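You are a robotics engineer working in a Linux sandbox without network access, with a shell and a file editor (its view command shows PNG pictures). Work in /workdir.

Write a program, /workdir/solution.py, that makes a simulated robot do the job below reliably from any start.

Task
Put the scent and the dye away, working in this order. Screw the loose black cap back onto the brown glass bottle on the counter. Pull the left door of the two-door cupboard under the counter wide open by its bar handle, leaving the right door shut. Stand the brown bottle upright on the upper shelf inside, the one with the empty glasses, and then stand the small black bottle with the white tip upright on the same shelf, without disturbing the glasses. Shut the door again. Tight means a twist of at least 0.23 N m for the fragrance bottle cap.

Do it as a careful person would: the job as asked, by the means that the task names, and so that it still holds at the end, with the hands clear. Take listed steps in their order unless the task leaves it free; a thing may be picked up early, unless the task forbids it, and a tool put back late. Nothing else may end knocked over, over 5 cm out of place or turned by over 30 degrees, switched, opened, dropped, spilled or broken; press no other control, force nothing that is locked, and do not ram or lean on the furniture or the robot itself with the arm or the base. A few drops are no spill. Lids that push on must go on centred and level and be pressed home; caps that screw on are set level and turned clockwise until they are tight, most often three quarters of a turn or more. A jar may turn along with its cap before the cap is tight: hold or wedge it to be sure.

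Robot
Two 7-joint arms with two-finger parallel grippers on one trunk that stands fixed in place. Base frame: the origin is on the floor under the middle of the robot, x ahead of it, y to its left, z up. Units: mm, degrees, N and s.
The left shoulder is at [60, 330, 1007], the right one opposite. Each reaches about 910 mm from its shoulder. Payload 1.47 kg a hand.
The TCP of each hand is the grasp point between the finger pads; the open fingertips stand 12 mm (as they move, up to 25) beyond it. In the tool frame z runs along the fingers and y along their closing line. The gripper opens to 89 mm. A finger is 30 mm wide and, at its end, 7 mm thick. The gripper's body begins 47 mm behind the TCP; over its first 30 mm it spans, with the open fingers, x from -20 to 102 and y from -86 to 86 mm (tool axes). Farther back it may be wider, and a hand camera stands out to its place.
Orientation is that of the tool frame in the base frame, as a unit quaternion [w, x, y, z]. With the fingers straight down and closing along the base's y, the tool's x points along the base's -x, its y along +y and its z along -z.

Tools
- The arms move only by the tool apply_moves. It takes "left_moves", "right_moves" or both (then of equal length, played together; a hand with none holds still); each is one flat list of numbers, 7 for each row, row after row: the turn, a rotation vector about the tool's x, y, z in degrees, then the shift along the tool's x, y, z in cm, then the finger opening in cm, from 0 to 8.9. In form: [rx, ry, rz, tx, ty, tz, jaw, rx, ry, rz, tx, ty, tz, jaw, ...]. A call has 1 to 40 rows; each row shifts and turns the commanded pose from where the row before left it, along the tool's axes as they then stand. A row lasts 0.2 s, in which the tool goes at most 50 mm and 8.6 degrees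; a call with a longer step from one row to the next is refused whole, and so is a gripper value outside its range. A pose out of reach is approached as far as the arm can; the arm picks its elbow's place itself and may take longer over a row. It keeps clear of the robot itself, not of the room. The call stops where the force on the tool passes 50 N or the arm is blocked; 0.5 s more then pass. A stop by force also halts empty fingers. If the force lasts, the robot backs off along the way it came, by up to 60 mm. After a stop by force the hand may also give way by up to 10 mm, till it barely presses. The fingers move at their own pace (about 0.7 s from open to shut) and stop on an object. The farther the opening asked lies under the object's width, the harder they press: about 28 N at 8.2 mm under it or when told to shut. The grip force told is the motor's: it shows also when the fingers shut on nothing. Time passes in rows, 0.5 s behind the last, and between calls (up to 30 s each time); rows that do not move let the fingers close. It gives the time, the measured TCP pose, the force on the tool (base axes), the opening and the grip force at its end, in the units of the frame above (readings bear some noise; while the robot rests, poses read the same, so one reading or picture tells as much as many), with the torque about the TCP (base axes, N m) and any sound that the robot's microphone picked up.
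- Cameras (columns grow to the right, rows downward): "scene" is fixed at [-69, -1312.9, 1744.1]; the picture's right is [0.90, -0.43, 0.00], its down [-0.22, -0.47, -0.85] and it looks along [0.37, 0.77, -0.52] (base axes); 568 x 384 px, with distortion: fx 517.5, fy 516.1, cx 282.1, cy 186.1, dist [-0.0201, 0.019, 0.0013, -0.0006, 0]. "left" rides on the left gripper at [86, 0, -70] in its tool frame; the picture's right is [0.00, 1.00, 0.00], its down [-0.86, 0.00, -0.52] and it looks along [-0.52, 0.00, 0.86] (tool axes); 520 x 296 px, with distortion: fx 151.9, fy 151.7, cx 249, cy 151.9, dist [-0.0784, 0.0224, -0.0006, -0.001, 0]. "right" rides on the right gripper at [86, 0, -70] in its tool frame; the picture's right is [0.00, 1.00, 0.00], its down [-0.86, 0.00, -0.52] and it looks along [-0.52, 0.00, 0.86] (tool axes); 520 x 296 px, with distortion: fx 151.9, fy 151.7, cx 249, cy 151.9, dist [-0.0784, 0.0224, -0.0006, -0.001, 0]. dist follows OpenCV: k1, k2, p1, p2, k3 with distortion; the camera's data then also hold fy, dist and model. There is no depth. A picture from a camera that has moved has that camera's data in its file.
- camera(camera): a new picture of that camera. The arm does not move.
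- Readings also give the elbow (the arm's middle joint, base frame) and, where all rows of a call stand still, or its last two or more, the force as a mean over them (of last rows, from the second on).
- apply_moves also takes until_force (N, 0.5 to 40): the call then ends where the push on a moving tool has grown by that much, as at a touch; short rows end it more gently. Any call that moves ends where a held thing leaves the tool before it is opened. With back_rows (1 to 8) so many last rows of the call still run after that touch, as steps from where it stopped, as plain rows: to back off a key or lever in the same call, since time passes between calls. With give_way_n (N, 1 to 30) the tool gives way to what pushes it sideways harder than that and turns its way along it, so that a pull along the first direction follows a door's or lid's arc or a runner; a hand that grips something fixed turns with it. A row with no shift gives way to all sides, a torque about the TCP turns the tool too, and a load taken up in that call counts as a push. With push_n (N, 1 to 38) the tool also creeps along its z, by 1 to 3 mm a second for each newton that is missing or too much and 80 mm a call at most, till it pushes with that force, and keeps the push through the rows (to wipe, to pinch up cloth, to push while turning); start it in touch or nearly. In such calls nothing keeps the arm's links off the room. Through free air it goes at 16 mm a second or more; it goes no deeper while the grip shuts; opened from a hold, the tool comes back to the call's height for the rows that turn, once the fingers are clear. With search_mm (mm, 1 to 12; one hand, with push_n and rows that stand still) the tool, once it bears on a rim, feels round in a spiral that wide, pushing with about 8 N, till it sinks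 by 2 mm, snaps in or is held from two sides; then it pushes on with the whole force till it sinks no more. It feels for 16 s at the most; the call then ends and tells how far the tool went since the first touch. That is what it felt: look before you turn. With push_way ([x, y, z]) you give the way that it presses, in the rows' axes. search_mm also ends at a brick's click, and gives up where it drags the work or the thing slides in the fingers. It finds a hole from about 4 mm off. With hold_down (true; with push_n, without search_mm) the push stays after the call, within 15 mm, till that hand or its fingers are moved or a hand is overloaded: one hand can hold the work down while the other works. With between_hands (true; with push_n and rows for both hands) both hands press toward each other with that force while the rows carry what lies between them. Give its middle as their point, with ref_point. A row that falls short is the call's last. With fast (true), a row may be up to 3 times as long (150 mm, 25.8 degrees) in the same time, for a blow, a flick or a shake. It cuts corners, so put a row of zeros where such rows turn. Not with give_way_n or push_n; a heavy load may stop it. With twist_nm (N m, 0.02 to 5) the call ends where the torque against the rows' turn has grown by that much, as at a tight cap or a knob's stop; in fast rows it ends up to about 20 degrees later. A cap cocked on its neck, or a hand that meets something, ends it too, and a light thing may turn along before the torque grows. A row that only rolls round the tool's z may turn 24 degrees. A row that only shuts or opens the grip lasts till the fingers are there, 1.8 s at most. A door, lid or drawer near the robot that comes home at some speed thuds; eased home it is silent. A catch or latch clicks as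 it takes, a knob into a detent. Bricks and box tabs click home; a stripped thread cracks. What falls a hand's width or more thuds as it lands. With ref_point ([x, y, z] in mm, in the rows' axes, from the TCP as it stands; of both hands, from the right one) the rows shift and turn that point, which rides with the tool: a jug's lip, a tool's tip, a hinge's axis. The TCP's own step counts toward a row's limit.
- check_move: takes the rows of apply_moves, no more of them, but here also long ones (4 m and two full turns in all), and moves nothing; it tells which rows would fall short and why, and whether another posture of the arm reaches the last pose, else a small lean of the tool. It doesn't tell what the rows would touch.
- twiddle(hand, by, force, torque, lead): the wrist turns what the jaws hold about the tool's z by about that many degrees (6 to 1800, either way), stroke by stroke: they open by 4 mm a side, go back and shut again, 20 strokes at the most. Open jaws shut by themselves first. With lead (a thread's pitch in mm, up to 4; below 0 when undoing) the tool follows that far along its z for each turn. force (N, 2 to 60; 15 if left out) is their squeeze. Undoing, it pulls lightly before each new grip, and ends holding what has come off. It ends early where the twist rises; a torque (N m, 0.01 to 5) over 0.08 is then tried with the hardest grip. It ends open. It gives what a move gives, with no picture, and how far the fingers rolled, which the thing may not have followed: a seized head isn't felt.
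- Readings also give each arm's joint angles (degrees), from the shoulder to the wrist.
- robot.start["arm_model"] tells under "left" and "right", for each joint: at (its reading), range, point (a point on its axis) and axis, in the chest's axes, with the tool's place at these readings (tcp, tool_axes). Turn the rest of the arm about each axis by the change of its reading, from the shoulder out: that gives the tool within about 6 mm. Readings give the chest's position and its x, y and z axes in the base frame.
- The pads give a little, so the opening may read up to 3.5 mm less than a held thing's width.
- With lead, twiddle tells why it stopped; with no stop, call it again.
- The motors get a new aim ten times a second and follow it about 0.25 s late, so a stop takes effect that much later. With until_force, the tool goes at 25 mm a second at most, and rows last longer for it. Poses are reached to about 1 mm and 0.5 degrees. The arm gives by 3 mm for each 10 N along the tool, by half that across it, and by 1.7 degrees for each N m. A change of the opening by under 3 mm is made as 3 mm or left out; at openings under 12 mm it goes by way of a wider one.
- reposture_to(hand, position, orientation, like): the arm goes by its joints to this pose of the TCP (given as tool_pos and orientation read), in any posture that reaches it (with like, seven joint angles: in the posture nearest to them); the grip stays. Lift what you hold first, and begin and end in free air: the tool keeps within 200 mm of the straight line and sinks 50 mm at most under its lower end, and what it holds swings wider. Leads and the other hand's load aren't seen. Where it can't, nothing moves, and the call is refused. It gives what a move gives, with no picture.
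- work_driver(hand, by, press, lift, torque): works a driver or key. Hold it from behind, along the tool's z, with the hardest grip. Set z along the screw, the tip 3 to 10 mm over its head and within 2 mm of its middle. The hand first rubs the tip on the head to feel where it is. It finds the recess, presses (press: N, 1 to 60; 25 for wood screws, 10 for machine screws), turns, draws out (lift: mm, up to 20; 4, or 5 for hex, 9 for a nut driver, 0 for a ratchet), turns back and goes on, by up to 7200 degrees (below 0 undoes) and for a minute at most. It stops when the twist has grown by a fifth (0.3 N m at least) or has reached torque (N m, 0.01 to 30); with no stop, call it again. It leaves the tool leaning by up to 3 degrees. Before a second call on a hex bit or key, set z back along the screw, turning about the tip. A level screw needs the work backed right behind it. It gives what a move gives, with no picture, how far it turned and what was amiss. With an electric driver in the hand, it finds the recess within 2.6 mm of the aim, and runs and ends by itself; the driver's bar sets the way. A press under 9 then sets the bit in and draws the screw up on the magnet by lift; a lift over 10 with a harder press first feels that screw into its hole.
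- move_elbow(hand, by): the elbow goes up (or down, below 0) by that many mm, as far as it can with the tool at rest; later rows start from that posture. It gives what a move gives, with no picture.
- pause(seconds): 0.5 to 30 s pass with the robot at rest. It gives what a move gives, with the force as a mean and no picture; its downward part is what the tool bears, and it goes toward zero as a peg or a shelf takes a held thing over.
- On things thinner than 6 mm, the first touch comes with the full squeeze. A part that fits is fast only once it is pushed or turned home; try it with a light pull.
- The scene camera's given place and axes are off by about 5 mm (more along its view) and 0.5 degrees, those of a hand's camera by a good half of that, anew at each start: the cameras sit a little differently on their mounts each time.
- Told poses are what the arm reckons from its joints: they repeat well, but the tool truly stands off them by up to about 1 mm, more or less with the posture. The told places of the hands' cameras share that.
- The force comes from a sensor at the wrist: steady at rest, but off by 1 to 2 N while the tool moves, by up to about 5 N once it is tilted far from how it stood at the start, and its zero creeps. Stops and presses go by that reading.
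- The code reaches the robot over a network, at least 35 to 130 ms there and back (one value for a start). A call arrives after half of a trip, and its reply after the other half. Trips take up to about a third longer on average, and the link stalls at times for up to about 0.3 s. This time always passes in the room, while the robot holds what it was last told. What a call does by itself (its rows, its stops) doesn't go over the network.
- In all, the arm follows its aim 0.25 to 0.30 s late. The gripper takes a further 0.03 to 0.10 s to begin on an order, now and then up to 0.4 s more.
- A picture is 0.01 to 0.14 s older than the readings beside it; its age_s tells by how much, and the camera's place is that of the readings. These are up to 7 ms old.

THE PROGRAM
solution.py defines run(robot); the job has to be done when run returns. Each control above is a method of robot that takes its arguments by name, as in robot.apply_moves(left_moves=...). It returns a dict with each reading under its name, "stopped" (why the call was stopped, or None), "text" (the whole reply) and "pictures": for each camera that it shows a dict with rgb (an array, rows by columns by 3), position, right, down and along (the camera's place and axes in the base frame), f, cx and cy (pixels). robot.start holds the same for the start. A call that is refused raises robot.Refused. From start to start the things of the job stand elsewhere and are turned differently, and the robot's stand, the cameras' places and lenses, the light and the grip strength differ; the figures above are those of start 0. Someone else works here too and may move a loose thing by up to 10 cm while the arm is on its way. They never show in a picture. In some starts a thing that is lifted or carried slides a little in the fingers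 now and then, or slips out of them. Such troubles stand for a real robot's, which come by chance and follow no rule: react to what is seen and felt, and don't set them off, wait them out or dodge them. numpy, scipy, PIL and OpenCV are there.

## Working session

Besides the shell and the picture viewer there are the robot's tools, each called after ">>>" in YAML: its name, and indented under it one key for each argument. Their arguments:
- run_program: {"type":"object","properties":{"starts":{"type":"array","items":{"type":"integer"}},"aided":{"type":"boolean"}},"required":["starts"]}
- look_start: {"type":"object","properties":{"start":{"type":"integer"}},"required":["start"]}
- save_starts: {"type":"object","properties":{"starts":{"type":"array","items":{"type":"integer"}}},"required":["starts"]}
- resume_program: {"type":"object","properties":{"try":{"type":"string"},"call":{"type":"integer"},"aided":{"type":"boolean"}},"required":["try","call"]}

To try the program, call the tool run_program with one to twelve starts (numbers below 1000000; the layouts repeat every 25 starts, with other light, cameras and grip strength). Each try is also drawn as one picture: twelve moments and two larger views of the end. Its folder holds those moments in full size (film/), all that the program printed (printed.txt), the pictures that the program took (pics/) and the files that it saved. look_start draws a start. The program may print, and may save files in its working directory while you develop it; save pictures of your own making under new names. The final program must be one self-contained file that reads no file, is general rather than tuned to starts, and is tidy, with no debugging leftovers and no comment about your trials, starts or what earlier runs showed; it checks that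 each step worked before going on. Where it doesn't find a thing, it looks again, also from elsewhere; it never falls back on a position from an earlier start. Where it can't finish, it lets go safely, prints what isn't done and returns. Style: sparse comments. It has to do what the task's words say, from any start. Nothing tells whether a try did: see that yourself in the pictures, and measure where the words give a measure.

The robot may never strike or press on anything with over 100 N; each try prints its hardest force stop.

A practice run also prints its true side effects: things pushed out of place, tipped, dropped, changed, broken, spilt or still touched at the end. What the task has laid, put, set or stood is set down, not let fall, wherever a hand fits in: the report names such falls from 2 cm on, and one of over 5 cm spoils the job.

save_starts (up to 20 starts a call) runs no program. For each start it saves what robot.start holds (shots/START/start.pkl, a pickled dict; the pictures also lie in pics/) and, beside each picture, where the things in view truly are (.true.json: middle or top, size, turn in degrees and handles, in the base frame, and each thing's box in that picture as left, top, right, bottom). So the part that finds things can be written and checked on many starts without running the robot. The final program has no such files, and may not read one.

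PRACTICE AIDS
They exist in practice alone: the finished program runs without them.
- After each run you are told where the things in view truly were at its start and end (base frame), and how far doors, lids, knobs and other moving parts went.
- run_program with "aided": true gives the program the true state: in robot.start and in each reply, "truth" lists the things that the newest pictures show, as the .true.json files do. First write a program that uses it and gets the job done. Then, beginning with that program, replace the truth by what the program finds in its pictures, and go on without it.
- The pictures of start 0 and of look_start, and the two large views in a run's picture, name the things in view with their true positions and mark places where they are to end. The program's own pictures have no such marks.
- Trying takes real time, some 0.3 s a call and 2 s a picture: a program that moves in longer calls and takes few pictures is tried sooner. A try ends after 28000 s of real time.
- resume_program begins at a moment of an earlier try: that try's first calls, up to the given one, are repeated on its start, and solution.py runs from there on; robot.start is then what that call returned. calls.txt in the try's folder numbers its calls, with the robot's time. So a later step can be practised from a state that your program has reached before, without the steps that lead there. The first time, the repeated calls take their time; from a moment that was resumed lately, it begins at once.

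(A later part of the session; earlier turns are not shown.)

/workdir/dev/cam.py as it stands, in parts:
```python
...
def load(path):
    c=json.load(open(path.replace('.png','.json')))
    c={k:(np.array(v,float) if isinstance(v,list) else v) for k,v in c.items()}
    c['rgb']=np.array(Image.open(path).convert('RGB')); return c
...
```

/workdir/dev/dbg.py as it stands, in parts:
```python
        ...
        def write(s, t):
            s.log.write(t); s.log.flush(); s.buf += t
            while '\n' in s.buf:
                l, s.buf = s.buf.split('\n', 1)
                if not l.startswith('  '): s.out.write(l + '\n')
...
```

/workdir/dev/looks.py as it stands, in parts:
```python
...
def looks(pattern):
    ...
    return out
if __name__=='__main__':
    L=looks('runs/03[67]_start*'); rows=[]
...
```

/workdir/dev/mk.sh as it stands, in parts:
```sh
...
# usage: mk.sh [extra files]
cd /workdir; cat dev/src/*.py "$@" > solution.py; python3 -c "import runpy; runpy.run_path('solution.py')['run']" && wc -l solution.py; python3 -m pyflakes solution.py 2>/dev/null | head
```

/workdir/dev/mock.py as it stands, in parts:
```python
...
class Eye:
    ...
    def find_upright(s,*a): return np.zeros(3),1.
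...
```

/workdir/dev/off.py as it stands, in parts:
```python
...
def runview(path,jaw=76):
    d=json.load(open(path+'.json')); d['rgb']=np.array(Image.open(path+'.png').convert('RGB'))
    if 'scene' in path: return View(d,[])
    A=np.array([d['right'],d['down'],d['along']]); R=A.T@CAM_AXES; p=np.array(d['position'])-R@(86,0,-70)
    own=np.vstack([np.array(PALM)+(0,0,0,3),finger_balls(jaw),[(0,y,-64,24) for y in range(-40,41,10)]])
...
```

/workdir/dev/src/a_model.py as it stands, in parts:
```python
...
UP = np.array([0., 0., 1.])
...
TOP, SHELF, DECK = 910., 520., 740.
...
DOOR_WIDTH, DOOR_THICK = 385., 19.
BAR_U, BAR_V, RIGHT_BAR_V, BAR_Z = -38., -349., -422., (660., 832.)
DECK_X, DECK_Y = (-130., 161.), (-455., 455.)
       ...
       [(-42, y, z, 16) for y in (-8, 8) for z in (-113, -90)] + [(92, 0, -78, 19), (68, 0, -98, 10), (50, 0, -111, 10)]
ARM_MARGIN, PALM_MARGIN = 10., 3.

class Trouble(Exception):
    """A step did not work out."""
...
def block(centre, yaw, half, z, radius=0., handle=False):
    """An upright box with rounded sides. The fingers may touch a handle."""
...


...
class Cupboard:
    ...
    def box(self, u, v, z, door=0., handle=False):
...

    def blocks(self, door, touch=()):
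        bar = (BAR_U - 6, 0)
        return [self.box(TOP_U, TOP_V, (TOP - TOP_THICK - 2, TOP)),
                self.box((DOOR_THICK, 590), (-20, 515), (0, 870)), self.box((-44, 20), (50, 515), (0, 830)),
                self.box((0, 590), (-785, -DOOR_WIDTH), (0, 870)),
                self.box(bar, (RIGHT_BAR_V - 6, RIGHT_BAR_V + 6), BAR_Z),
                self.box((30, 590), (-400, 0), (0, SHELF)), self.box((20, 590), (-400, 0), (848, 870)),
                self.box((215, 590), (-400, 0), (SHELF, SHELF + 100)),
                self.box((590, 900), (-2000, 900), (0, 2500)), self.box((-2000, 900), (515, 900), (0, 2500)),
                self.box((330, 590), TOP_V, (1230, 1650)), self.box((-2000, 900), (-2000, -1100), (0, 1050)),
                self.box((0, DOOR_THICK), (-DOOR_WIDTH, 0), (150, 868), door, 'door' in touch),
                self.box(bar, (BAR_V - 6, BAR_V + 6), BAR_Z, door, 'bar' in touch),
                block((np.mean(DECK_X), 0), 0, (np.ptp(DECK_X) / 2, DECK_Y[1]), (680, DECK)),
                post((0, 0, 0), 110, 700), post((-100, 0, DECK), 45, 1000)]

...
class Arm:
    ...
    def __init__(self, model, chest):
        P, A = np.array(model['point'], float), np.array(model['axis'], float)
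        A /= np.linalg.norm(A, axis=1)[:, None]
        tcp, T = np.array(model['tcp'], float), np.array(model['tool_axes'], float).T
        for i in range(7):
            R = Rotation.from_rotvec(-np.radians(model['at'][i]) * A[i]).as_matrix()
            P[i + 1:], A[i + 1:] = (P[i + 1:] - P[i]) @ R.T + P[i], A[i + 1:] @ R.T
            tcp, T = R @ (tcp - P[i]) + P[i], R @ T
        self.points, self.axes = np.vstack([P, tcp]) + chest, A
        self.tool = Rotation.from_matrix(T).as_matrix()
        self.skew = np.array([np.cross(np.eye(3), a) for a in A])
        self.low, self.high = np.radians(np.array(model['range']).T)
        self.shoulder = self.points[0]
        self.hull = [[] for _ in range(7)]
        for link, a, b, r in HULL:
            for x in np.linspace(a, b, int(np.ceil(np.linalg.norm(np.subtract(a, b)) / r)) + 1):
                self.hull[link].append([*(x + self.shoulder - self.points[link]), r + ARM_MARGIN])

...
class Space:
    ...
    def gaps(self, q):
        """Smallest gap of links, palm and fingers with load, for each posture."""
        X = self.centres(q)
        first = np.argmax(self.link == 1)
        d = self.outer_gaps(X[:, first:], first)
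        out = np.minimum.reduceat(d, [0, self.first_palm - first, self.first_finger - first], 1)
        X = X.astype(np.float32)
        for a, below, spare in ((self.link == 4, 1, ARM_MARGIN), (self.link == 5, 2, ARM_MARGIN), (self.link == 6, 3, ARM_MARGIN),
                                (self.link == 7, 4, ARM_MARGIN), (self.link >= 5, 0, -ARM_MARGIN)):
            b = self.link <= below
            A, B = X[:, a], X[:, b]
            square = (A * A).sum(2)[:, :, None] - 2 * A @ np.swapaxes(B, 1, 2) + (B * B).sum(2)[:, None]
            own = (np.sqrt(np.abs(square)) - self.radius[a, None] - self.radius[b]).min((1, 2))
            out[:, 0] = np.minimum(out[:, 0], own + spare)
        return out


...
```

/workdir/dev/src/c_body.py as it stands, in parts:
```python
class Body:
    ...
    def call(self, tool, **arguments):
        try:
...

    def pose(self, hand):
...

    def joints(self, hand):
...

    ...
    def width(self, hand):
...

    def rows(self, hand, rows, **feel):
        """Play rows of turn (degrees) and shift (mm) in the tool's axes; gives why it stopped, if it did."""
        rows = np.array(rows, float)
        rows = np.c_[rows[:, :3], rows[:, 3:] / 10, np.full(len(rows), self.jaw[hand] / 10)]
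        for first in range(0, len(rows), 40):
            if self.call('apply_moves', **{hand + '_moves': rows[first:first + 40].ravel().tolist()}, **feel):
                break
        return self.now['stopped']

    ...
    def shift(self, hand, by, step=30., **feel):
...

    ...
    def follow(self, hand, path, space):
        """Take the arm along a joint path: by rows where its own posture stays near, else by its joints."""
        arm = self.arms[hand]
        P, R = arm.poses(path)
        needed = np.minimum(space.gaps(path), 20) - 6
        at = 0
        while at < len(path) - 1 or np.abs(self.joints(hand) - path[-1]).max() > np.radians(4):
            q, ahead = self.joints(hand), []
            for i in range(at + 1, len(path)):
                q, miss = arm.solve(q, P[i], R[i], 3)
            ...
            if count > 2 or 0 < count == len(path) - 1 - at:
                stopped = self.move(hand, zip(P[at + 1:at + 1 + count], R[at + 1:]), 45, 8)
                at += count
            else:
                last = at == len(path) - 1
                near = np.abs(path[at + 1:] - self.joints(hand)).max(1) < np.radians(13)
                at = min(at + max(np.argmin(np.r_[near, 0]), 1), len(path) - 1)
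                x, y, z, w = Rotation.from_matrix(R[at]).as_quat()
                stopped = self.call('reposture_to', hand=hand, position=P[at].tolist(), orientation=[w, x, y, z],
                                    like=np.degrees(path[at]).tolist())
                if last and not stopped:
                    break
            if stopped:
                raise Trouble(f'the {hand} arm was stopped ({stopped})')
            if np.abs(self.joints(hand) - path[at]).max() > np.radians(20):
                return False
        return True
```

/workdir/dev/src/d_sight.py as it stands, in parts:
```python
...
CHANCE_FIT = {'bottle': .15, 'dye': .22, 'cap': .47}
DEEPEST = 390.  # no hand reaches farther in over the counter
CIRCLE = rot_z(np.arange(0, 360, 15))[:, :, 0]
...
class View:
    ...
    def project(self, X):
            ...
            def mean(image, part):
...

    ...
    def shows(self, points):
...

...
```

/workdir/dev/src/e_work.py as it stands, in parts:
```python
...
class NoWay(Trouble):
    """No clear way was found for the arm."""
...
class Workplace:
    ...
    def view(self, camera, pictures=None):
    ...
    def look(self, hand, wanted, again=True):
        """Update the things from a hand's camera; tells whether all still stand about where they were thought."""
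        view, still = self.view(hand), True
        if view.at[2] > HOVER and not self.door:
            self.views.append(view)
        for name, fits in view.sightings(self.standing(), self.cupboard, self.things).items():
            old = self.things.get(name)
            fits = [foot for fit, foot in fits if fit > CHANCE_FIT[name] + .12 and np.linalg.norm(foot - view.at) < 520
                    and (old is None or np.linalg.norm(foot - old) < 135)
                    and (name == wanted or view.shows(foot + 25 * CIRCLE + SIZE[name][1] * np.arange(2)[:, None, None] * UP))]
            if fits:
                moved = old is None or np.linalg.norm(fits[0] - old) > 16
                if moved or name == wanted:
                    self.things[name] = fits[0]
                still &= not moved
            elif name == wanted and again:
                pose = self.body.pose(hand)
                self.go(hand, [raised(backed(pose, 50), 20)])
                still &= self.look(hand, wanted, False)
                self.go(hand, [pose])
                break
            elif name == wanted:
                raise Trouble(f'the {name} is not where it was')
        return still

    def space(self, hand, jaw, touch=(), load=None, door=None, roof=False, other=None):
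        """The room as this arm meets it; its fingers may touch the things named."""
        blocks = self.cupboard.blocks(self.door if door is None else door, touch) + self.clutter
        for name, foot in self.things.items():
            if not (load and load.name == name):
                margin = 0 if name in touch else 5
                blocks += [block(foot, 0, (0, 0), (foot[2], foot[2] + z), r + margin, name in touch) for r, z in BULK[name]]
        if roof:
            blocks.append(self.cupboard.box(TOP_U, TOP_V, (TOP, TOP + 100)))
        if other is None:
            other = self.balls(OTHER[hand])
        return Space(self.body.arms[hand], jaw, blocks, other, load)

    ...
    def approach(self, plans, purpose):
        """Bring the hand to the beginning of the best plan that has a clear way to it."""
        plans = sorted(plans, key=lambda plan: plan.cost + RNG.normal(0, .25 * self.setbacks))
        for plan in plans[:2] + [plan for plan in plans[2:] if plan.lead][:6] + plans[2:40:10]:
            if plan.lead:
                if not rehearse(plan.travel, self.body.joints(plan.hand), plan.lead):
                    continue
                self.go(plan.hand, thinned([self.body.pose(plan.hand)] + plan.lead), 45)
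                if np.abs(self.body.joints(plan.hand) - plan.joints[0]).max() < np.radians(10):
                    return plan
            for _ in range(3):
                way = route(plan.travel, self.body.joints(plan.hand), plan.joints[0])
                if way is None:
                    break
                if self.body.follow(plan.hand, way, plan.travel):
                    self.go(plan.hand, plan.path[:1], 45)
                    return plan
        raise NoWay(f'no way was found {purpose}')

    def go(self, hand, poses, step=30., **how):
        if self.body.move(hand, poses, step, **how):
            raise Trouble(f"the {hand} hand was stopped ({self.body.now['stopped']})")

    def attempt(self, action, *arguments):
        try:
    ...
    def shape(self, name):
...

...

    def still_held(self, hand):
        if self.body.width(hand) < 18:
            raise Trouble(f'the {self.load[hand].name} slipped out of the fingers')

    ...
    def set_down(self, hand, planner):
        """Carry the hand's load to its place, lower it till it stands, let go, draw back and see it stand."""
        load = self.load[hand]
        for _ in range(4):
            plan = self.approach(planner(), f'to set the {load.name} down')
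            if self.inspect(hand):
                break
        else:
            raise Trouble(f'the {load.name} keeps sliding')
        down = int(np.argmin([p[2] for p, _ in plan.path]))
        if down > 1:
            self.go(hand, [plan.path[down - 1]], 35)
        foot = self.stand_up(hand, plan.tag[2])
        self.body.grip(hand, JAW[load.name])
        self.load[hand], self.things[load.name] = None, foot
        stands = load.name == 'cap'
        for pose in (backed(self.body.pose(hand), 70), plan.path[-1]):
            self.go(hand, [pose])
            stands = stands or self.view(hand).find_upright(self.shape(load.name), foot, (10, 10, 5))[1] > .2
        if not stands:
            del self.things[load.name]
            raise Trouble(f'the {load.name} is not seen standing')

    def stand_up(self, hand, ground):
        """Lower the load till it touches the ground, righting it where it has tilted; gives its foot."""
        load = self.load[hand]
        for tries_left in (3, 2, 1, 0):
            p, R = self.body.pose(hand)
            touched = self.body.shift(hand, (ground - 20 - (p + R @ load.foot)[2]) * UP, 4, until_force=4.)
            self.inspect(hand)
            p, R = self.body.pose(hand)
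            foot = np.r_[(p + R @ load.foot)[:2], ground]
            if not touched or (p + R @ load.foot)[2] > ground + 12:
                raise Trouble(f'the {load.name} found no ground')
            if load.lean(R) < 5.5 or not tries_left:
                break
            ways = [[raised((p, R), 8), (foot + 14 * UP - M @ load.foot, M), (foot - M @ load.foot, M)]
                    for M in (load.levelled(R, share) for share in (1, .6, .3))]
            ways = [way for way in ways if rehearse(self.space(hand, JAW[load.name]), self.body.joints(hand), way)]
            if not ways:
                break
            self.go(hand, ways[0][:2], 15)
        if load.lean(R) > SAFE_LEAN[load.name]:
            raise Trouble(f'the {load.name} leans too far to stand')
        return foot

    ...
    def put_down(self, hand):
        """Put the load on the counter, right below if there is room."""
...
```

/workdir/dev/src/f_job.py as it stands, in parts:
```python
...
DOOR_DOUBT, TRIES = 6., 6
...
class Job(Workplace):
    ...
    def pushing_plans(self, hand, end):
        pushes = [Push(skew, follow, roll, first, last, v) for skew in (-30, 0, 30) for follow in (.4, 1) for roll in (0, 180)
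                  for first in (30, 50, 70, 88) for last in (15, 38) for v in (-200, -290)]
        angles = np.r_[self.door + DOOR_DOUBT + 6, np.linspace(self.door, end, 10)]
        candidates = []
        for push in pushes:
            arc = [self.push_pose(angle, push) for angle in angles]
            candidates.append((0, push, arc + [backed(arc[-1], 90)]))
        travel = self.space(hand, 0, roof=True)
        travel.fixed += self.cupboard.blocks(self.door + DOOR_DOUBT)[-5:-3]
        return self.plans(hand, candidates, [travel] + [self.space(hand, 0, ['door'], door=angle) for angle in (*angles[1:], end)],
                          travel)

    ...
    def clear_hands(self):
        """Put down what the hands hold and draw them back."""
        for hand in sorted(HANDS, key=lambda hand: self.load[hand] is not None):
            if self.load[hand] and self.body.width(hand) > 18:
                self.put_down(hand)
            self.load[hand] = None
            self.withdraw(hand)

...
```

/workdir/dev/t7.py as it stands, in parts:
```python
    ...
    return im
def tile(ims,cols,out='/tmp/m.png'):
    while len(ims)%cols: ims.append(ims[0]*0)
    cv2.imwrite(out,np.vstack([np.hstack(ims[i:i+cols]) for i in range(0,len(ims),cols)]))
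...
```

```bash
cd /workdir; cat dev/summ.py | head -40; grep -H "Trouble" runs/03[2-7]*/log.txt | grep -v "start55\|start30" | cut -c1-150; grep -n "Trouble\|  >" runs/037_start30/log.txt | cut -c1-110 | head -50
```

```text
import re,sys,numpy as np
for d in sys.argv[1:]:
    L=open(d+'/log.txt').read().split('\n')
    calls=[]
    for l in L:
        m=re.match(r'   #(\d+) t([\d.]+) (\w+) +(\w)(\d*) (.*?) ?p\[(.*?)\] F\[(.*?)\] T\[(.*?)\] w([\d.]+)/(\d+)',l)
        if m: calls.append((int(m[1]),m[3],m[4],m[5],m[6],*[np.array(eval(m[k])) for k in (7,8,9)],float(m[10]),l))
    seat=[round(c[5][2],1) for c in calls if "'until_force': 3.0" in c[4]]
    thr=[round(c[5][2],1) for c in calls if 'push_n' in c[4]]
    i=[k for k,c in enumerate(calls) if 'twist_nm' in c[4]]
    tw=[]
    if i:
        k=i[-1]+1
        while calls[k][3]=='4': k+=1
        idle=calls[i[0]-2][7][2] if calls[i[0]-2][2]==calls[i[0]][2] else calls[i[0]-1][7][2]
        tw=[len(i),round(calls[k-1][7][2]-idle,2),round(calls[k-1][5][2],1)]
    big=[(c[0],round(np.linalg.norm(c[6]))) for c in calls if np.linalg.norm(c[6])>7 and 'push_n' not in c[4]]
    slips=[m[1] for l in L for m in [re.match(r'   fit \D*\[(.*)\]',l)] if m and len(m[1].split())==4 and np.abs(np.array(m[1].split(),float)[:2]).max()>2.5]
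    low=min(float(l.split()[-1]) for l in L if l.startswith('   fit'))
    tilts=sorted({m for l in L if l.startswith('    true') for m in re.findall(r'([BCD])\[.*?\]/(\d+)',l) if int(m[1])>3})
    short=[c[0] for c in calls if 'out of reach' in c[-1] or 'short' in c[-1]]
    heard={h for c in calls for h in re.findall(r'heard: ([\w ,]+)',c[-1])}
    print(d[5:],'seat',*seat,'thr',*thr,'tw',*tw,'F',big[:7],'slips',[' '.join(s.split()[:2]) for s in slips][:6],'low',low,tilts,'short',short,heard)
runs/032_start1/log.txt:Trouble: the right hand was stopped (stopped in row 5 (right hand): the held thing left the tool; the commanded pose is now th
runs/032_start8/log.txt:Trouble: the cap was not gripped (opening 32.8 mm).
runs/032_start8/log.txt:Trouble: the cap was not gripped (opening 31.3 mm).
runs/032_start8/log.txt:Trouble: the cap was not gripped (opening 36.5 mm).
runs/032_start8/log.txt:Trouble: the cap was not gripped (opening 20.9 mm).
runs/032_start8/log.txt:Trouble: the cap was not gripped (opening 20.9 mm).
runs/032_start8/log.txt:Trouble: the cap was not gripped (opening 20.9 mm).
runs/032_start8/log.txt:Trouble: the cap was not gripped (opening 20.9 mm).
runs/036_start15/log.txt:Trouble: the right hand was stopped (stopped in row 4 (right hand): the held thing left the tool; the commanded pose is now t
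runs/036_start21/log.txt:Trouble: reposture_to was refused (it found no way there; nothing moved).
runs/037_start27/log.txt:Trouble: the right hand was stopped (stopped in row 1 (right hand): the held thing left the tool; the commanded pose is now t
runs/037_start27/log.txt:Trouble: the bottle slid in the fingers.
runs/037_start48/log.txt:Trouble: the cap did not sink onto the neck.
4:  > right to park the right hand n293 cost 0.3 lead True tag  q [ 21. -33. -15.  97.  -9. 115. -85.] dev 0.9
10:  > left to the bottle n226 cost 2.3 lead False tag [68. 28.] q [ 28.  39. -44.  76. -39.  49.  86.] dev 2.
24:  > left to set the bottle down n307 cost 4.4 lead True tag [671. 442. 910.] q [ 43.  43. -49.  87. -34.  6
36:  > left to the cap n254 cost 1.4 lead True tag [32. 62.] q [ 23.  28. -25.  73.  -4.  57.  36.] dev 0.5
43:Trouble: the left hand was stopped (stopped in row 18 (left hand): the held thing left the tool; the comman
51:  > left to the bottle n228 cost 1.5 lead True tag -90 q [  4.  38. -30.  47.  18.  98.  57.] dev 0.8
62:  > left to the cap n215 cost 1.1 lead True tag -90 q [  7.  18. -40.  81.  11.  85.  58.] dev 1.5
73:  > left to the neck n124 cost 0.7 lead True tag 0.0 q [ 15.  39. -48.  55.  28.  96. 157.] dev 0.6
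127:Trouble: the cap did not sink onto the neck.
129:  > left to set the cap down n317 cost 6.4 lead True tag [543. 653. 910.] q [  2.  29. -46.  88.  21.  72.
139:  > left to the bottle n229 cost 1.4 lead True tag 90 q [  4.  42. -38.  43.  25. 101. 128.] dev 1.6
143:  > left to the bottle n223 cost 1.4 lead True tag -90 q [ -3.  36. -13.  47.   8.  97. -27.] dev 2.3
154:  > left to the cap n233 cost 1.0 lead True tag 90 q [ -3.  28. -45.  70.  19.  90. 105.] dev 1.5
165:Trouble: the left hand was stopped (stopped in row 6 (left hand): the held thing left the tool; the comman
180:  > left to the bottle n230 cost 2.2 lead False tag 90 q [-15.  32.   8.  53.  -4.  95. 112.] dev 0.4
191:  > left to the cap n213 cost 1.2 lead True tag 90 q [-30.  23.  12.  70.  -4.  88.  56.] dev 1.1
195:  > left to the cap n213 cost 0.9 lead True tag -90 q [-29.  23.  11.  70.  -4.  88.  56.] dev 0.1
204:Trouble: the left hand was stopped (stopped in row 3 (left hand): the held thing left the tool; the comman
212:  > left to the bottle n221 cost 1.3 lead True tag 90 q [-16.  34.  14.  51.  -8.  96.  54.] dev 1.9
229:  > left to the cap n199 cost 2.1 lead False tag -90 q [-47.  26.  37.  69. -15.  89.  62.] dev 4.0
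240:  > left to the neck n113 cost 1.4 lead True tag 31.0 q [-26.  32.  28.  60. -14.  91. 102.] dev 0.7
294:Trouble: the cap did not sink onto the neck.
296:  > left to set the cap down n344 cost 6.2 lead True tag [511. 537. 910.] q [-38.   6.  14. 111.  -1.  63.
306:  > left to the bottle n209 cost 1.3 lead True tag 90 q [-21.  33.  22.  53. -12.  95.  86.] dev 1.7
317:  > left to the cap n239 cost 1.1 lead True tag 90 q [-41.   4.  18.  95.  -1.  82. 111.] dev 1.1
328:  > left to the neck n124 cost 1.0 lead True tag 62.0 q [-25.  30.  26.  62. -13.  91.  82.] dev 1.6
382:Trouble: the cap did not sink onto the neck.
384:  > left to set the cap down n344 cost 6.0 lead True tag [568. 565. 910.] q [-35.  18.  12.  95.  -4.  67.
```

```bash
cd /workdir; sed -n '36,50p;160,172p;200,208p' runs/037_start30/log.txt | cut -c1-200; for s in 036_start15 037_start27 032_start1; do echo $s; grep -B6 -A4 -m1 "^Trouble" runs/$s/log.txt | cut -c1-170; done; python3 dev/summ.py runs/03[67]_start* | sed 's/seat.*slips/slips/' | cut -c1-150 | grep -v "slips \[\]"
```

```text
  > left to the cap n254 cost 1.4 lead True tag [32. 62.] q [ 23.  28. -25.  73.  -4.  57.  36.] dev 0.5
    true l B[670, 444, 960]/0 D[710, 611, 954]/0 C[799, 347, 919]/0
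   look 24 cap {'dye': [706.0, 616.2], 'cap': [796.7, 347.3], 'bottle': [671.0, 442.1]}
   #25 t48.6 apply_ l7  p[787.5, 341.9, 942.1] F[-0.4, -0.4, -0.1] T[0.05, -0.06, 0.0] w48.1/0 
   #26 t49.8 apply_ l1  p[787.5, 341.8, 942.2] F[-0.1, -0.5, 0.4] T[0.06, -0.03, 0.01] w27.5/22 
   #27 t51.0 apply_ l3  p[787.1, 341.6, 967.2] F[-0.4, -0.4, -0.2] T[0.06, -0.07, 0.01] w27.5/23 
   #28 t56.3 apply_ l18  p[555.4, 543.0, 964.9] F[0.0, -0.2, -0.6] T[0.07, -0.01, 0.0] w0.0/18 stopped in row 18 (left hand): the held thing left the tool; the comma
Trouble: the left hand was stopped (stopped in row 18 (left hand): the held thing left the tool; the commanded pose is now the measured one).
   #29 t57.3 apply_ l1  p[555.4, 542.9, 965.0] F[0.0, -0.1, -0.5] T[0.05, -0.02, -0.01] w24.8/0 
   #30 t59.3 apply_ l7  p[550.6, 507.9, 1074.9] F[0.0, 0.1, -0.7] T[0.03, -0.01, -0.01] w24.8/0 
    true s B[670, 444, 960]/0 D[710, 611, 954]/0 C[560, 560, 919]/180
    true l B[670, 444, 960]/0 D[710, 611, 954]/0 C[560, 560, 919]/180
    true r B[670, 444, 960]/0 D[710, 611, 954]/0 C[560, 560, 919]/180
   survey (array([447.6, 571.7,   0. ]), 45.2) {'dye': [706.8, 610.7], 'bottle': [668.8, 444.0], 'cap': [558.2, 558.9]}
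   #34 t64.8 apply_ l5  p[669.5, 444.3, 1086.0] F[0.0, 0.0, 0.2] T[0.01, 0.0, -0.01] w76.0/0 
   #129 t222.6 apply_ l5  p[543.4, 649.4, 938.2] F[-0.1, 0.2, 0.0] T[-0.03, 0.0, 0.0] w47.5/0 
   #130 t223.6 apply_ l1  p[543.2, 649.8, 938.1] F[0.0, 0.4, 0.1] T[-0.06, 0.01, 0.0] w27.2/23 
   #131 t224.8 apply_ l3  p[543.1, 650.3, 962.0] F[0.3, 0.6, -0.1] T[-0.08, 0.06, 0.0] w27.2/23 
   #132 t226.3 apply_ l4  p[542.6, 648.8, 1068.1] F[-0.1, 0.3, 0.2] T[-0.05, 0.0, 0.0] w27.2/23 
   #133 t231.4 apply_ l7  p[633.3, 493.1, 1068.3] F[-0.2, 0.6, -0.3] T[-0.07, 0.01, -0.01] w0.0/19 stopped in row 6 (left hand): the held thing left the tool; the comman
Trouble: the left hand was stopped (stopped in row 6 (left hand): the held thing left the tool; the commanded pose is now the measured one).
   #134 t232.4 apply_ l1  p[633.5, 492.8, 1068.3] F[0.1, 0.5, -0.2] T[-0.07, 0.03, 0.0] w24.8/0 
    true s B[663, 440, 960]/0 D[710, 611, 954]/0 C[601, 546, 919]/180
    true l B[663, 440, 960]/0 D[710, 611, 954]/0 C[601, 546, 919]/180
    true r B[663, 440, 960]/0 D[710, 611, 954]/0 C[601, 546, 919]/180
   survey (array([447.6, 571.7,   0. ]), 45.2) {'dye': [713.4, 640.1], 'bottle': [660.4, 439.1], 'cap': [599.3, 547.2]}
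   #138 t237.7 apply_ l5  p[639.9, 479.4, 1066.7] F[0.0, 0.4, 0.1] T[-0.05, 0.01, 0.0] w75.6/0 
   #139 t238.7 repost l  dev 0.5 p[642.9, 473.3, 1067.7] F[0.2, 0.2, -0.3] T[-0.02, 0.04, 0.0] w75.6/0 
   #161 t268.9 apply_ l1  p[600.0, 546.0, 937.8] F[0.1, 0.3, -0.1] T[-0.05, 0.02, 0.0] w48.1/0 
   #162 t270.5 apply_ l5  p[600.5, 545.8, 937.9] F[0.2, 0.3, -0.5] T[-0.05, 0.02, 0.0] w48.1/0 
   #163 t271.7 apply_ l1  p[599.9, 546.0, 938.4] F[0.3, 0.3, 0.1] T[-0.04, 0.06, 0.0] w28.1/23 
   #164 t273.0 apply_ l3  p[600.4, 545.5, 961.9] F[0.3, 0.5, -0.2] T[-0.07, 0.05, 0.0] w0.0/18 stopped in row 3 (left hand): the held thing left the tool; the comman
Trouble: the left hand was stopped (stopped in row 3 (left hand): the held thing left the tool; the commanded pose is now the measured one).
   #165 t274.0 apply_ l1  p[600.4, 545.5, 961.9] F[0.3, 0.5, -0.2] T[-0.08, 0.05, 0.0] w24.8/0 
   #166 t276.2 apply_ l7  p[600.1, 545.4, 1081.4] F[0.0, 0.5, 0.0] T[-0.08, 0.01, 0.0] w24.8/0 
    true s B[664, 433, 960]/0 D[710, 611, 954]/0 C[600, 546, 919]/180
    true l B[664, 433, 960]/0 D[710, 611, 954]/0 C[600, 546, 919]/180
036_start15
   #24 t50.6 apply_ r1  p[655.5, -195.5, 937.8] F[0.5, 0.0, -0.1] T[-0.01, 0.07, 0.0] w27.9/25 
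   #25 t51.6 apply_ r1  p[655.5, -195.5, 937.8] F[0.6, 0.2, 0.1] T[-0.03, 0.1, 0.0] w48.3/0 
   #26 t53.3 apply_ r5  p[656.1, -196.4, 938.2] F[0.5, -0.1, 0.1] T[0.01, 0.07, 0.0] w48.3/0 
   #27 t54.3 apply_ r1  p[655.9, -196.1, 938.0] F[0.5, 0.0, 0.0] T[-0.01, 0.08, 0.0] w27.9/25 
   #28 t55.5 apply_ r3  p[655.9, -195.2, 962.0] F[0.6, 0.1, -0.1] T[-0.02, 0.08, -0.01] w27.9/25 
   #29 t56.8 apply_ r4  p[655.8, -195.8, 1047.2] F[0.4, -0.2, -0.6] T[0.04, 0.07, 0.0] w0.0/19 stopped in row 4 (right hand): the held thing left the tool; the comma
Trouble: the right hand was stopped (stopped in row 4 (right hand): the held thing left the tool; the commanded pose is now the measured one).
   #30 t58.1 apply_ r1  p[655.8, -195.8, 1047.2] F[0.3, -0.1, -0.1] T[0.01, 0.05, 0.0] w24.9/0 
   #31 t59.7 apply_ r7  p[655.6, -196.1, 1129.9] F[0.4, -0.5, -0.6] T[0.06, 0.07, 0.0] w24.9/0  right hand out of reach, approached as far as the arm can: row 5 (row 5: t
    true s B[673, -357, 960]/0 D[710, -24, 954]/0 C[656, -196, 919]/0
    true l B[673, -357, 960]/0 D[710, -24, 954]/0 C[656, -196, 919]/0
037_start27
   #14 t30.5 apply_ r1  p[661.5, -166.3, 938.3] F[0.1, 0.2, -0.2] T[-0.04, 0.01, 0.0] w28.5/28 
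   #15 t31.5 apply_ r1  p[661.5, -166.2, 938.3] F[-0.1, 0.0, -0.2] T[0.0, -0.01, 0.0] w48.4/0 
   #16 t33.0 apply_ r5  p[660.9, -165.8, 938.3] F[-0.1, 0.4, -0.1] T[-0.05, -0.02, 0.0] w48.4/0 
   #17 t34.0 apply_ r1  p[661.2, -166.3, 938.4] F[0.0, 0.1, -0.3] T[-0.01, -0.01, 0.0] w28.5/28 
   #18 t35.2 apply_ r3  p[661.3, -166.3, 962.2] F[-0.1, 0.2, -0.6] T[-0.03, -0.01, 0.0] w27.7/0 
   #19 t35.9 apply_ r4  p[661.2, -166.5, 974.7] F[0.3, 0.3, -0.4] T[-0.06, 0.05, 0.01] w0.0/23 stopped in row 1 (right hand): the held thing left the tool; the comma
Trouble: the right hand was stopped (stopped in row 1 (right hand): the held thing left the tool; the commanded pose is now the measured one).
   #20 t36.9 apply_ r1  p[661.4, -166.4, 974.7] F[-0.1, 0.0, -0.2] T[0.0, -0.02, 0.0] w25.0/0 
   #21 t38.9 apply_ r7  p[660.4, -166.6, 1094.5] F[-0.3, 0.1, -0.5] T[-0.02, -0.04, -0.01] w25.0/0 
    true s B[564, 47, 960]/0 D[717, 80, 954]/0 C[669, -162, 919]/0
    true l B[564, 47, 960]/0 D[717, 80, 954]/0 C[669, -162, 919]/0
032_start1
   #93 t211.9 apply_ r4  p[631.9, -86.7, 951.5] F[-0.1, 0.0, -0.5] T[0.0, -0.06, 0.0] w75.6/0 
   #94 t213.7 apply_ r1  p[632.1, -87.2, 951.6] F[-0.2, -0.1, -0.4] T[0.01, -0.07, 0.01] w45.1/28 
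   fit bottle [ 2.   0.6 -4.3] 0.48
   #96 t215.5 apply_ r3  p[631.9, -86.4, 975.5] F[-0.1, -0.1, -1.9] T[-0.01, -0.08, 0.02] w45.1/28 
   fit bottle [-0.  -0.1 -0.1  0.7] 0.49
   #98 t220.4 apply_ r18  p[554.5, -60.7, 1035.1] F[-0.4, -0.2, -0.4] T[-0.01, -0.08, 0.05] w0.0/14 stopped in row 5 (right hand): the held thing left the tool; the comma
Trouble: the right hand was stopped (stopped in row 5 (right hand): the held thing left the tool; the commanded pose is now the measured one).
   #99 t221.4 apply_ r1  p[554.5, -60.5, 1035.4] F[-0.1, 0.0, -0.4] T[-0.01, -0.05, 0.02] w24.7/0 
   #100 t224.5 apply_ r12  p[346.3, 38.6, 1060.4] F[0.3, -0.1, -0.2] T[0.01, -0.02, -0.01] w24.7/0 
   survey (array([623.3, 179.5,   0. ]), -0.1) {'dye': [711.6, 65.3], 'bottle': [614.4, -79.4]}
   #104 t251.5 apply_ r6  p[544.8, -73.2, 1074.9] F[0.0, -0.1, -0.3] T[0.01, -0.05, 0.02] w75.6/0 
036_start15 slips ['4.1 4.2'] low 0.38 [] short [31] {'click'}
036_start21 slips ['8.9 0.6', '8.4 0.2', '10.4 0.3', '2.8 -1.1'] low 0.32 [] short [40, 113, 116, 171, 174] {'click'}
037_start27 slips ['28.3 -0.8', '28.6 -0.6', '28.7 -1.'] low 0.43 [] short [] {'click'}
037_start29 slips ['24.3 6.1', '25.7 5.8', '24.4 6.4'] low 0.36 [('B', '4')] short [] {'click'}
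037_start44 slips ['-0.7 2.9', '-0.9 2.9'] low 0.44 [] short [] {'click'}
037_start48 slips ['3.6 0.9', '3. 0.8', '4.4 -0.5', '4.8 -0.6', '5.1 -1.4'] low 0.36 [] short [] {'click'}
037_start55 slips ['25.5 -7.1', '24.6 -7.', '24.2 -7.', '3.5 2.2', '3.1 2.2', '4. 9.'] low 0.12 [('B', '12'), ('B', '13'), ('B', '5'), ('B', '7'), ('C
```

```bash
cd /workdir; cat > /tmp/t3.py <<'EOF'
import sys; sys.argv=['x']
exec(open('dev/looks.py').read().split("if __name__")[0])
L=[d for d in looks('runs/037_start30')+looks('runs/037_start2*') if 'C' in d['T'] and not d['capped'] and 'scene' not in d['pic']]
tiles=[]
for d in L:
    v=runview(d['pic'],48); c=d['T']['C'][0]
    if c[2]>925 or np.linalg.norm(c-v.at)>260 or not v.shows(c): continue
    x,y=v.project(c).astype(int)
    im=np.pad(v.rgb,((30,30),(30,30),(0,0)))[y+10:y+50,x+10:x+50]
    im=cv2.resize(255*(im/255)**.55,None,fx=5,fy=5,interpolation=cv2.INTER_CUBIC).clip(0,255).astype(np.uint8)
    cv2.putText(im,f"{d['T']['C'][1]:.0f} {np.linalg.norm(c-v.at):.0f}",(3,15),0,.5,(255,0,0),1); tiles.append(im)
while len(tiles)%6: tiles.append(0*tiles[0])
Image.fromarray(np.vstack([np.hstack(tiles[i:i+6]) for i in range(0,len(tiles),6)])).save('/tmp/m.png')
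EOF
python3 /tmp/t3.py
```

```text
(no output)
```

View /tmp/m.png

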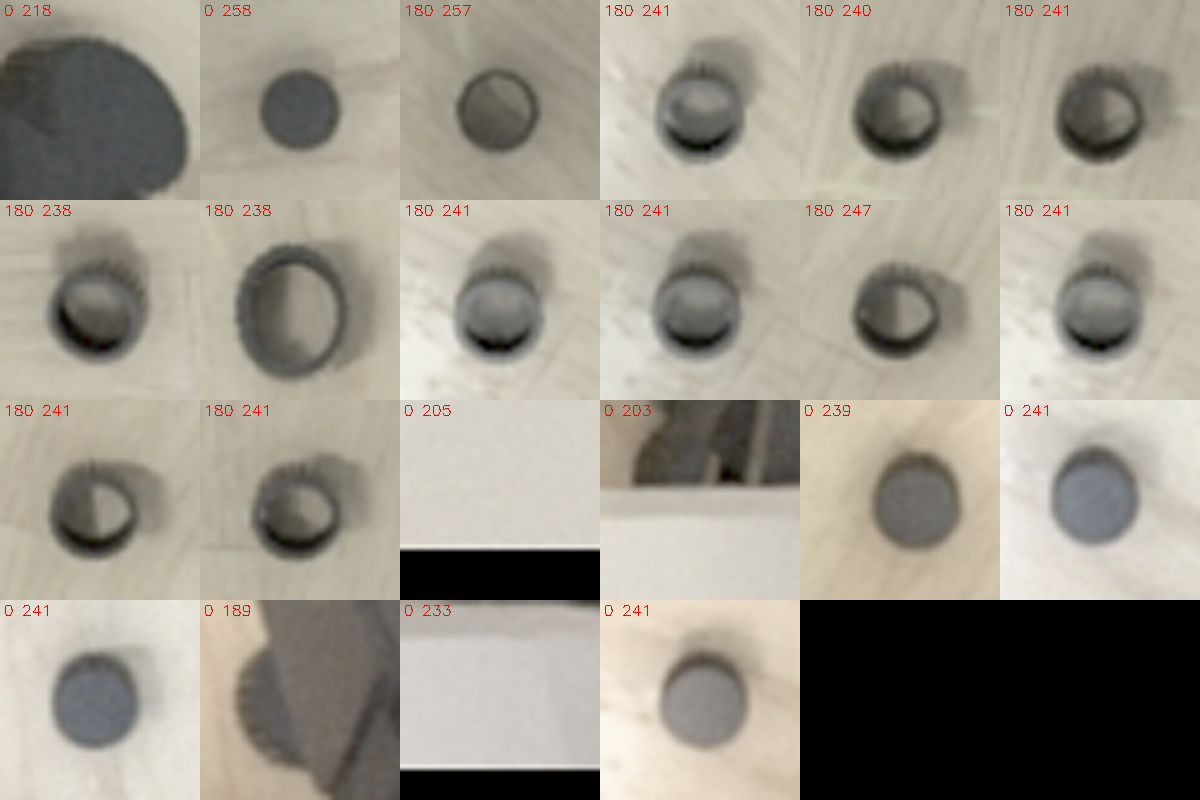

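```bash
cd /workdir; cp -r dev/src dev/src_v2; python3 - <<'EOF'
import re
def sub(path, old, new):
    s=open(path).read(); assert s.count(old)==1,(path,old,s.count(old)); open(path,'w').write(s.replace(old,new))
A,B,C,D,E,F=['dev/src/'+n for n in ('a_model.py','b_plan.py','c_body.py','d_sight.py','e_work.py','f_job.py')]
sub(A,"""        self.shoulder = self.points[0]
""","""        self.high[3] = np.radians(TIGHTEST_ELBOW)
        self.shoulder = self.points[0]
""")
sub(A,"ARM_MARGIN, PALM_MARGIN = 10., 3.","ARM_MARGIN, PALM_MARGIN, TIGHTEST_ELBOW = 10., 3., 160.")
sub(A,"""        for a, below, spare in ((self.link == 4, 1, ARM_MARGIN), (self.link == 5, 2, ARM_MARGIN), (self.link == 6, 3, ARM_MARGIN),
                                (self.link == 7, 4, ARM_MARGIN), (self.link >= 5, 0, -ARM_MARGIN)):
""","""        pairs = [(self.link == link, link - 3, ARM_MARGIN) for link in range(4, 8)] + [(self.link >= 5, 0, -2 * ARM_MARGIN)]
        for a, below, spare in pairs:
""")
sub(A,"""    def blocks(self, door, touch=()):
        bar = (BAR_U - 6, 0)
        return [""","""    def door_blocks(self, door, touch=()):
        return [self.box((0, DOOR_THICK), (-DOOR_WIDTH, 0), (150, 868), door, 'door' in touch),
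                self.box((BAR_U - 6, 0), (BAR_V - 6, BAR_V + 6), BAR_Z, door, 'bar' in touch)]

    def blocks(self):
        \"\"\"All that stands fixed: furniture, glasses, walls and the robot's platform.\"\"\"
        return [""")
sub(A,"self.box(bar, (RIGHT_BAR_V","self.box((BAR_U - 6, 0), (RIGHT_BAR_V")
sub(A,"""                self.box((0, DOOR_THICK), (-DOOR_WIDTH, 0), (150, 868), door, 'door' in touch),
                self.box(bar, (BAR_V - 6, BAR_V + 6), BAR_Z, door, 'bar' in touch),
                block((np.mean(DECK_X), 0), 0, (np.ptp(DECK_X) / 2, DECK_Y[1]), (680, DECK)),""",
"""                block((np.mean(DECK_X), 0), 0, (np.ptp(DECK_X) / 2, DECK_Y[1]), (665, DECK + 5), 8),""")
sub(E,"blocks = self.cupboard.blocks(self.door if door is None else door, touch) + self.clutter",
      "blocks = self.cupboard.blocks() + self.cupboard.door_blocks(self.door if door is None else door, touch) + self.clutter")
sub(F,"self.cupboard.blocks(self.door + DOOR_DOUBT)[-5:-3]","self.cupboard.door_blocks(self.door + DOOR_DOUBT)")
sub(C,'''        """Take the arm along a joint path: by rows where its own posture stays near, else by its joints."""''',
'''        """Take the arm along a joint path, by rows where its posture stays near, else by its joints; False if it strays."""''')
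sub(C,"""                stopped = self.call('reposture_to', hand=hand, position=P[at].tolist(), orientation=[w, x, y, z],
                                    like=np.degrees(path[at]).tolist())
                if last and not stopped:
                    break
            if stopped:
                raise Trouble(f'the {hand} arm was stopped ({stopped})')
            if np.abs(self.joints(hand) - path[at]).max() > np.radians(20):
                return False
""","""                try:
                    stopped = self.call('reposture_to', hand=hand, position=P[at].tolist(), orientation=[w, x, y, z],
                                        like=np.degrees(path[at]).tolist())
                except Trouble:
                    return False
                if last and not stopped:
                    break
            if stopped:
                raise Trouble(f'the {hand} arm was stopped ({stopped})')
            if np.abs(self.joints(hand) - path[at]).max() > np.radians(20) or not self.reached(hand, P[at], 15):
                return False
""")
sub(C,"""    def rows(self, hand""","""    def reached(self, hand, place, within=5.):
        return np.linalg.norm(self.pose(hand)[0] - place) < within

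    def rows(self, hand""")
sub(E,"""                if np.abs(self.body.joints(plan.hand) - plan.joints[0]).max() < np.radians(10):
                    return plan
""","""                if self.arrived(plan):
                    return plan
""")
sub(E,"""                    self.go(plan.hand, plan.path[:1], 45)
                    return plan
        raise NoWay(f'no way was found {purpose}')
""","""                    self.go(plan.hand, plan.path[:1], 45)
                    if self.arrived(plan, 25):
                        return plan
        raise NoWay(f'no way was found {purpose}')

    def arrived(self, plan, within=10):
        near = np.abs(self.body.joints(plan.hand) - plan.joints[0]).max() < np.radians(within)
        return near and self.body.reached(plan.hand, plan.path[0][0])
""")
sub(E,"""                moved = old is None or np.linalg.norm(fits[0] - old) > 16
                if moved or name == wanted:
                    self.things[name] = fits[0]
""","""                foot = fits[0]
                if name == wanted != 'cap':
                    off, share = view.find_upright(self.shape(name), foot, (14, 14, 1))
                    foot = foot + off * (1, 1, 0) * (share > CLEAR_OUTLINE)
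                sight = (foot - view.at) / np.linalg.norm(foot - view.at)
                moved = old is None or np.linalg.norm(np.cross(foot - old, sight)) > 14
                if moved or name == wanted:
                    self.things[name] = foot
""")
sub(D,"DEEPEST = 390.","CLEAR_OUTLINE = .22\nDEEPEST = 390.")
sub(E,"(10, 10, 5))[1] > .2","(10, 10, 5))[1] > CLEAR_OUTLINE")
sub(E,"(p + R @ load.foot)[2] > ground + 12:","(p + R @ load.foot)[2] > ground + 30:")
sub(F,"""            if self.load[hand] and self.body.width(hand) > 18:
                self.put_down(hand)
            self.load[hand] = None
""","""            for _ in range(3):
                if self.holds(hand):
                    self.attempt(self.put_down, hand)
            if self.holds(hand) and not self.body.shift(hand, -60 * UP, 4, until_force=4.):
                raise Trouble(f'the {self.load[hand].name} could not be put down')
            self.load[hand] = None
""")
sub(E,"""    def still_held(self, hand):
        if self.body.width(hand) < 18:
""","""    def holds(self, hand):
        return self.load[hand] is not None and self.body.width(hand) > 18

    def still_held(self, hand):
        if not self.holds(hand):
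""")
EOF
cat dev/mock.py; grep -n "blocks(" dev/*.py | grep -v "^dev/src" | head
```

```text
exec(open('dev/off.py').read())
import types, traceback, os
class Refused(Exception): pass
class Mock:
    """kinematic stand-in: least-norm arms, things attach to shut fingers"""
    Refused=Refused
    def __init__(s,start,jitter=0):
        s.d,s.cup,s.th,s.arms=layout(start); s.start=s.d
        rng=np.random.default_rng(start+1000*jitter)
        if jitter:
            for n in s.th:
                for k in range(50):
                    f=s.th[n]+np.r_[rng.uniform(-1,1,2)*80,0]
                    if s.cup.bears(f,22) and all(np.linalg.norm(f-g)>62 for m,g in s.th.items() if m!=n) and s.cup.local(f)[0]<340: s.th[n]=f; break
        s.q={h:np.radians(s.d[h+'_joint angles']) for h in HANDS}; s.w={h:89. for h in HANDS}; s.held={h:None for h in HANDS}
        s.t=0; s.n=0; s.door=0; s.pics=0; s.notes=[]; s.capped=False; s.rep=0; s.maxdoor=0; s.gap=(99,0); s.lean=0
    def reply(s,stopped=None):
        r={'stopped':stopped,'text':'','time_s':round(s.t,1)}; s.n+=1
        for h in HANDS:
            (p,),(R,)=s.arms[h].poses(s.q[h]); x,y,z,w=Rotation.from_matrix(R).as_quat()
            r.update({h+'_tool_pos':p.round(1).tolist(),h+'_orientation':[w,x,y,z],h+'_joint angles':np.degrees(s.q[h]).round(1).tolist(),h+'_gripper_width':s.w[h],h+'_force':[0,0,s.fz(h)],h+'_wrist_torque':[0,0,getattr(s,'tq',0)],h+'_grip_force':0})
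        return r
    def fz(s,h):
        if not(s.held[h] and s.held[h][0]=='cap' and np.linalg.norm((s.th['cap']-s.th['bottle'])[:2])<8): return 0
        z=s.th['cap'][2]-TOP-90
        if z<1.1: s.seated=True
        return 4 if z<-1.5 else -1.3 if z>1.5 and getattr(s,'seated',0) else 0
    def carry(s,h):
        (p,),(R,)=s.arms[h].poses(s.q[h])
        g=Space(s.arms[h],s.w[h],s.cup.blocks(s.door,['bar','door']),Space(s.arms[OTHER[h]],s.w[OTHER[h]],[]).balls(s.q[OTHER[h]])).gaps(s.q[h])[0]
        s.gap=min(s.gap,(round(float(g[:2].min()),1),s.n,int(g[:2].argmin())))
        if s.held[h] and s.held[h][0]=='bar':
            s.door=(bearing((BAR_U, BAR_V)) - bearing(s.cup.local(p + 6 * R[:, 2])) + 90) % 360 - 90; s.maxdoor=max(s.maxdoor,s.door)
        elif not s.held[h] and s.w[h]==0:
            for x in (-15,15):
                t=s.cup.local(p+R@(x,0,24.2)); a=(-bearing(t))%360-90
                if t[2]<868 and 120<np.hypot(*t[:2])<385 and s.door-8<a<s.door: s.door=max(a,0); s.firm=a<-.5
        elif s.held[h]:
            s.th[s.held[h][0]]=p+R@s.held[h][1]; s.lean=max(s.lean,np.degrees(np.arccos(min(1,(R@s.held[h][2])[2]))))
    def apply_moves(s,left_moves=None,right_moves=None,until_force=None,twist_nm=None,push_n=None):
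        h='left' if left_moves else 'right'; rows=np.reshape(left_moves or right_moves,(-1,7)); a=s.arms[h]
        (p,),(R,)=a.poses(s.q[h]); s.t+=.6; stop=None
        for r in rows:
            roll=not r[[0,1,3,4,5]].any()
            assert np.linalg.norm(r[3:6])<=5 and np.linalg.norm(r[:3])<=(24 if roll else 8.6) and 0<=r[6]<=8.9,r
            p=p+R@r[3:6]*10; R=R@Rotation.from_rotvec(r[:3],degrees=True).as_matrix(); s.t+=.2
            q,miss=a.solve(s.q[h],p,R,6); s.q[h]=q[0]
            if miss[0]>3: s.notes.append(f'short{s.n}')
            if r[6]==0 and not s.held[h] and s.w[h]>0:
                s.t+=.5; s.w[h]=0
                for n,f in s.th.items():
                    if np.linalg.norm((p+24*R[:,2]*(n=='cap')-f)[:2])<14 and -5<p[2]-f[2]<125:
                        s.w[h]=28. if p[2]-f[2]>105 else 2*SIZE[n][0]-1; s.held[h]=(n,R.T@(f-p),R.T@UP)
                if np.linalg.norm((p+6*R[:,2]-s.cup.at(BAR_U,BAR_V,0,s.door))[:2])<10 and p[2]<840: s.w[h]=11.6; s.held[h]=('bar',)
            elif r[6]>0: s.held[h]=None; s.w[h]=r[6]*10
            s.carry(h)
            if until_force and getattr(s,'firm',0): stop='force'; s.firm=0; break
            if until_force and s.held[h]:
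                n=s.held[h][0]
                if n=='bar': hit=s.door>s.cup.widest(-1)
                else:
                    f=s.th[n]; hit=f[2]<(SHELF if f[2]<700 else TOP+90 if n=='cap' and np.linalg.norm((f-s.th['bottle'])[:2])<8 else TOP)+1
                if hit: stop='force'; break
        if push_n: s.th.pop('cap'); s.held[h]=None; s.capped=True
        if twist_nm: stop='torque'; s.tq=.5
        return s.reply(stop)
    def reposture_to(s,hand,position,orientation,like):
        s.q[hand]=np.radians(like); s.t+=1.1; s.rep+=1; s.carry(hand); return s.reply()
    def pause(s,seconds): s.t+=seconds; return s.reply()
def survey(self,pictures=None):
    m=self.body.robot
    if not self.cupboard:
        V=start_views(m.d,m.arms); self.cupboard=Cupboard(*m.cup.hinge[:2],m.cup.yaw)
        self.clutter=[b for b in find_clutter(V,m.cup,layout(m.s)[2]) if distance_to(np.array(list(m.th.values()))+5*UP,[b]).min()>25]
    self.things.update({n:m.th[n].copy() for n in self.standing()})
def look(self,hand,wanted,again=True): self.body.robot.pics+=1; return True
def see(self,hand): self.body.robot.pics+=1; return True
Job.survey,Job.look,Job.see_handles=survey,look,see
find_cupboard=lambda v:None
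SLIP=float(os.environ.get('S',0))
class Eye:
    def __init__(s,j,h): s.j,s.h=j,h; j.body.robot.pics+=1
    def find_upright(s,*a): return np.zeros(3),1.
    def fit_outline(s,*a):
        L,m=s.j.load[s.h],s.j.body.robot; x=getattr(L,'x',np.zeros(4))
        if RNG.random()<SLIP*(.3 if not hasattr(L,'x') else 1):
            x=x+(RNG.uniform(2,8),RNG.uniform(0,8)*(L.gripped[1][0]>.3),0,0); f,u=L.slid(x); m.held[s.h]=(L.name,f,u); m.carry(s.h); m.notes.append(f'slip{x[0]:.0f}/{x[1]:.0f}')
        L.x=x; return x,1.
Job.view=lambda self,h,pictures=None: Eye(self,h)
_att=Job.attempt; _app=Job.approach; _fetch=Job.fetch
def attempt(self,action,*a):
    m=self.body.robot; t=m.t; r=_att(self,action,*a); m.notes.append(f'[{m.t-t:.0f}]'); return r
def approach(self,plans,purpose):
    m=self.body.robot; t=m.t; p=_app(self,plans,purpose)
    if VERB: print(f'   {p.hand} {purpose} n{len(plans)} cost {p.cost:.1f} lead {bool(p.lead)} dt {m.t-t:.0f} tag {np.round(p.tag) if p.tag is not None else ""} q {np.degrees(p.joints[0]).round()} #{m.n}')
    if p.cost>4: m.notes.append(f'{purpose}:{p.cost:.1f}')
    return p
def fetch(self,name,merit):
    _fetch(self,name,merit); self.body.robot.notes.append(f'fetch-{name}')
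Job.attempt,Job.approach,Job.fetch=attempt,approach,fetch
VERB=os.environ.get('V'); JIT=int(os.environ.get('J',0))
for st in map(int,sys.argv[1:]):
    m=Mock(st,JIT); m.s=st; t=time.time()
    import io,contextlib
    buf=io.StringIO()
    try:
        with contextlib.redirect_stdout(sys.stdout if VERB else buf): run(m)
    except Exception: traceback.print_exc()
    print(st,buf.getvalue().replace('\n',' '),f'sim {m.t:.0f} calls {m.n} rep {m.rep} pics {m.pics} door {m.maxdoor:.0f}/{m.door:.0f} gap {m.gap} lean {m.lean:.0f} cpu {time.time()-t:.0f}',*m.notes[:22],flush=True)
dev/e8.py:2:    b = Body(robot); cup = Cupboard(573, 229, 0); blocks = cup.blocks(0)
dev/mock.py:30:        g=Space(s.arms[h],s.w[h],s.cup.blocks(s.door,['bar','door']),Space(s.arms[OTHER[h]],s.w[OTHER[h]],[]).balls(s.q[OTHER[h]])).gaps(s.q[h])[0]
```

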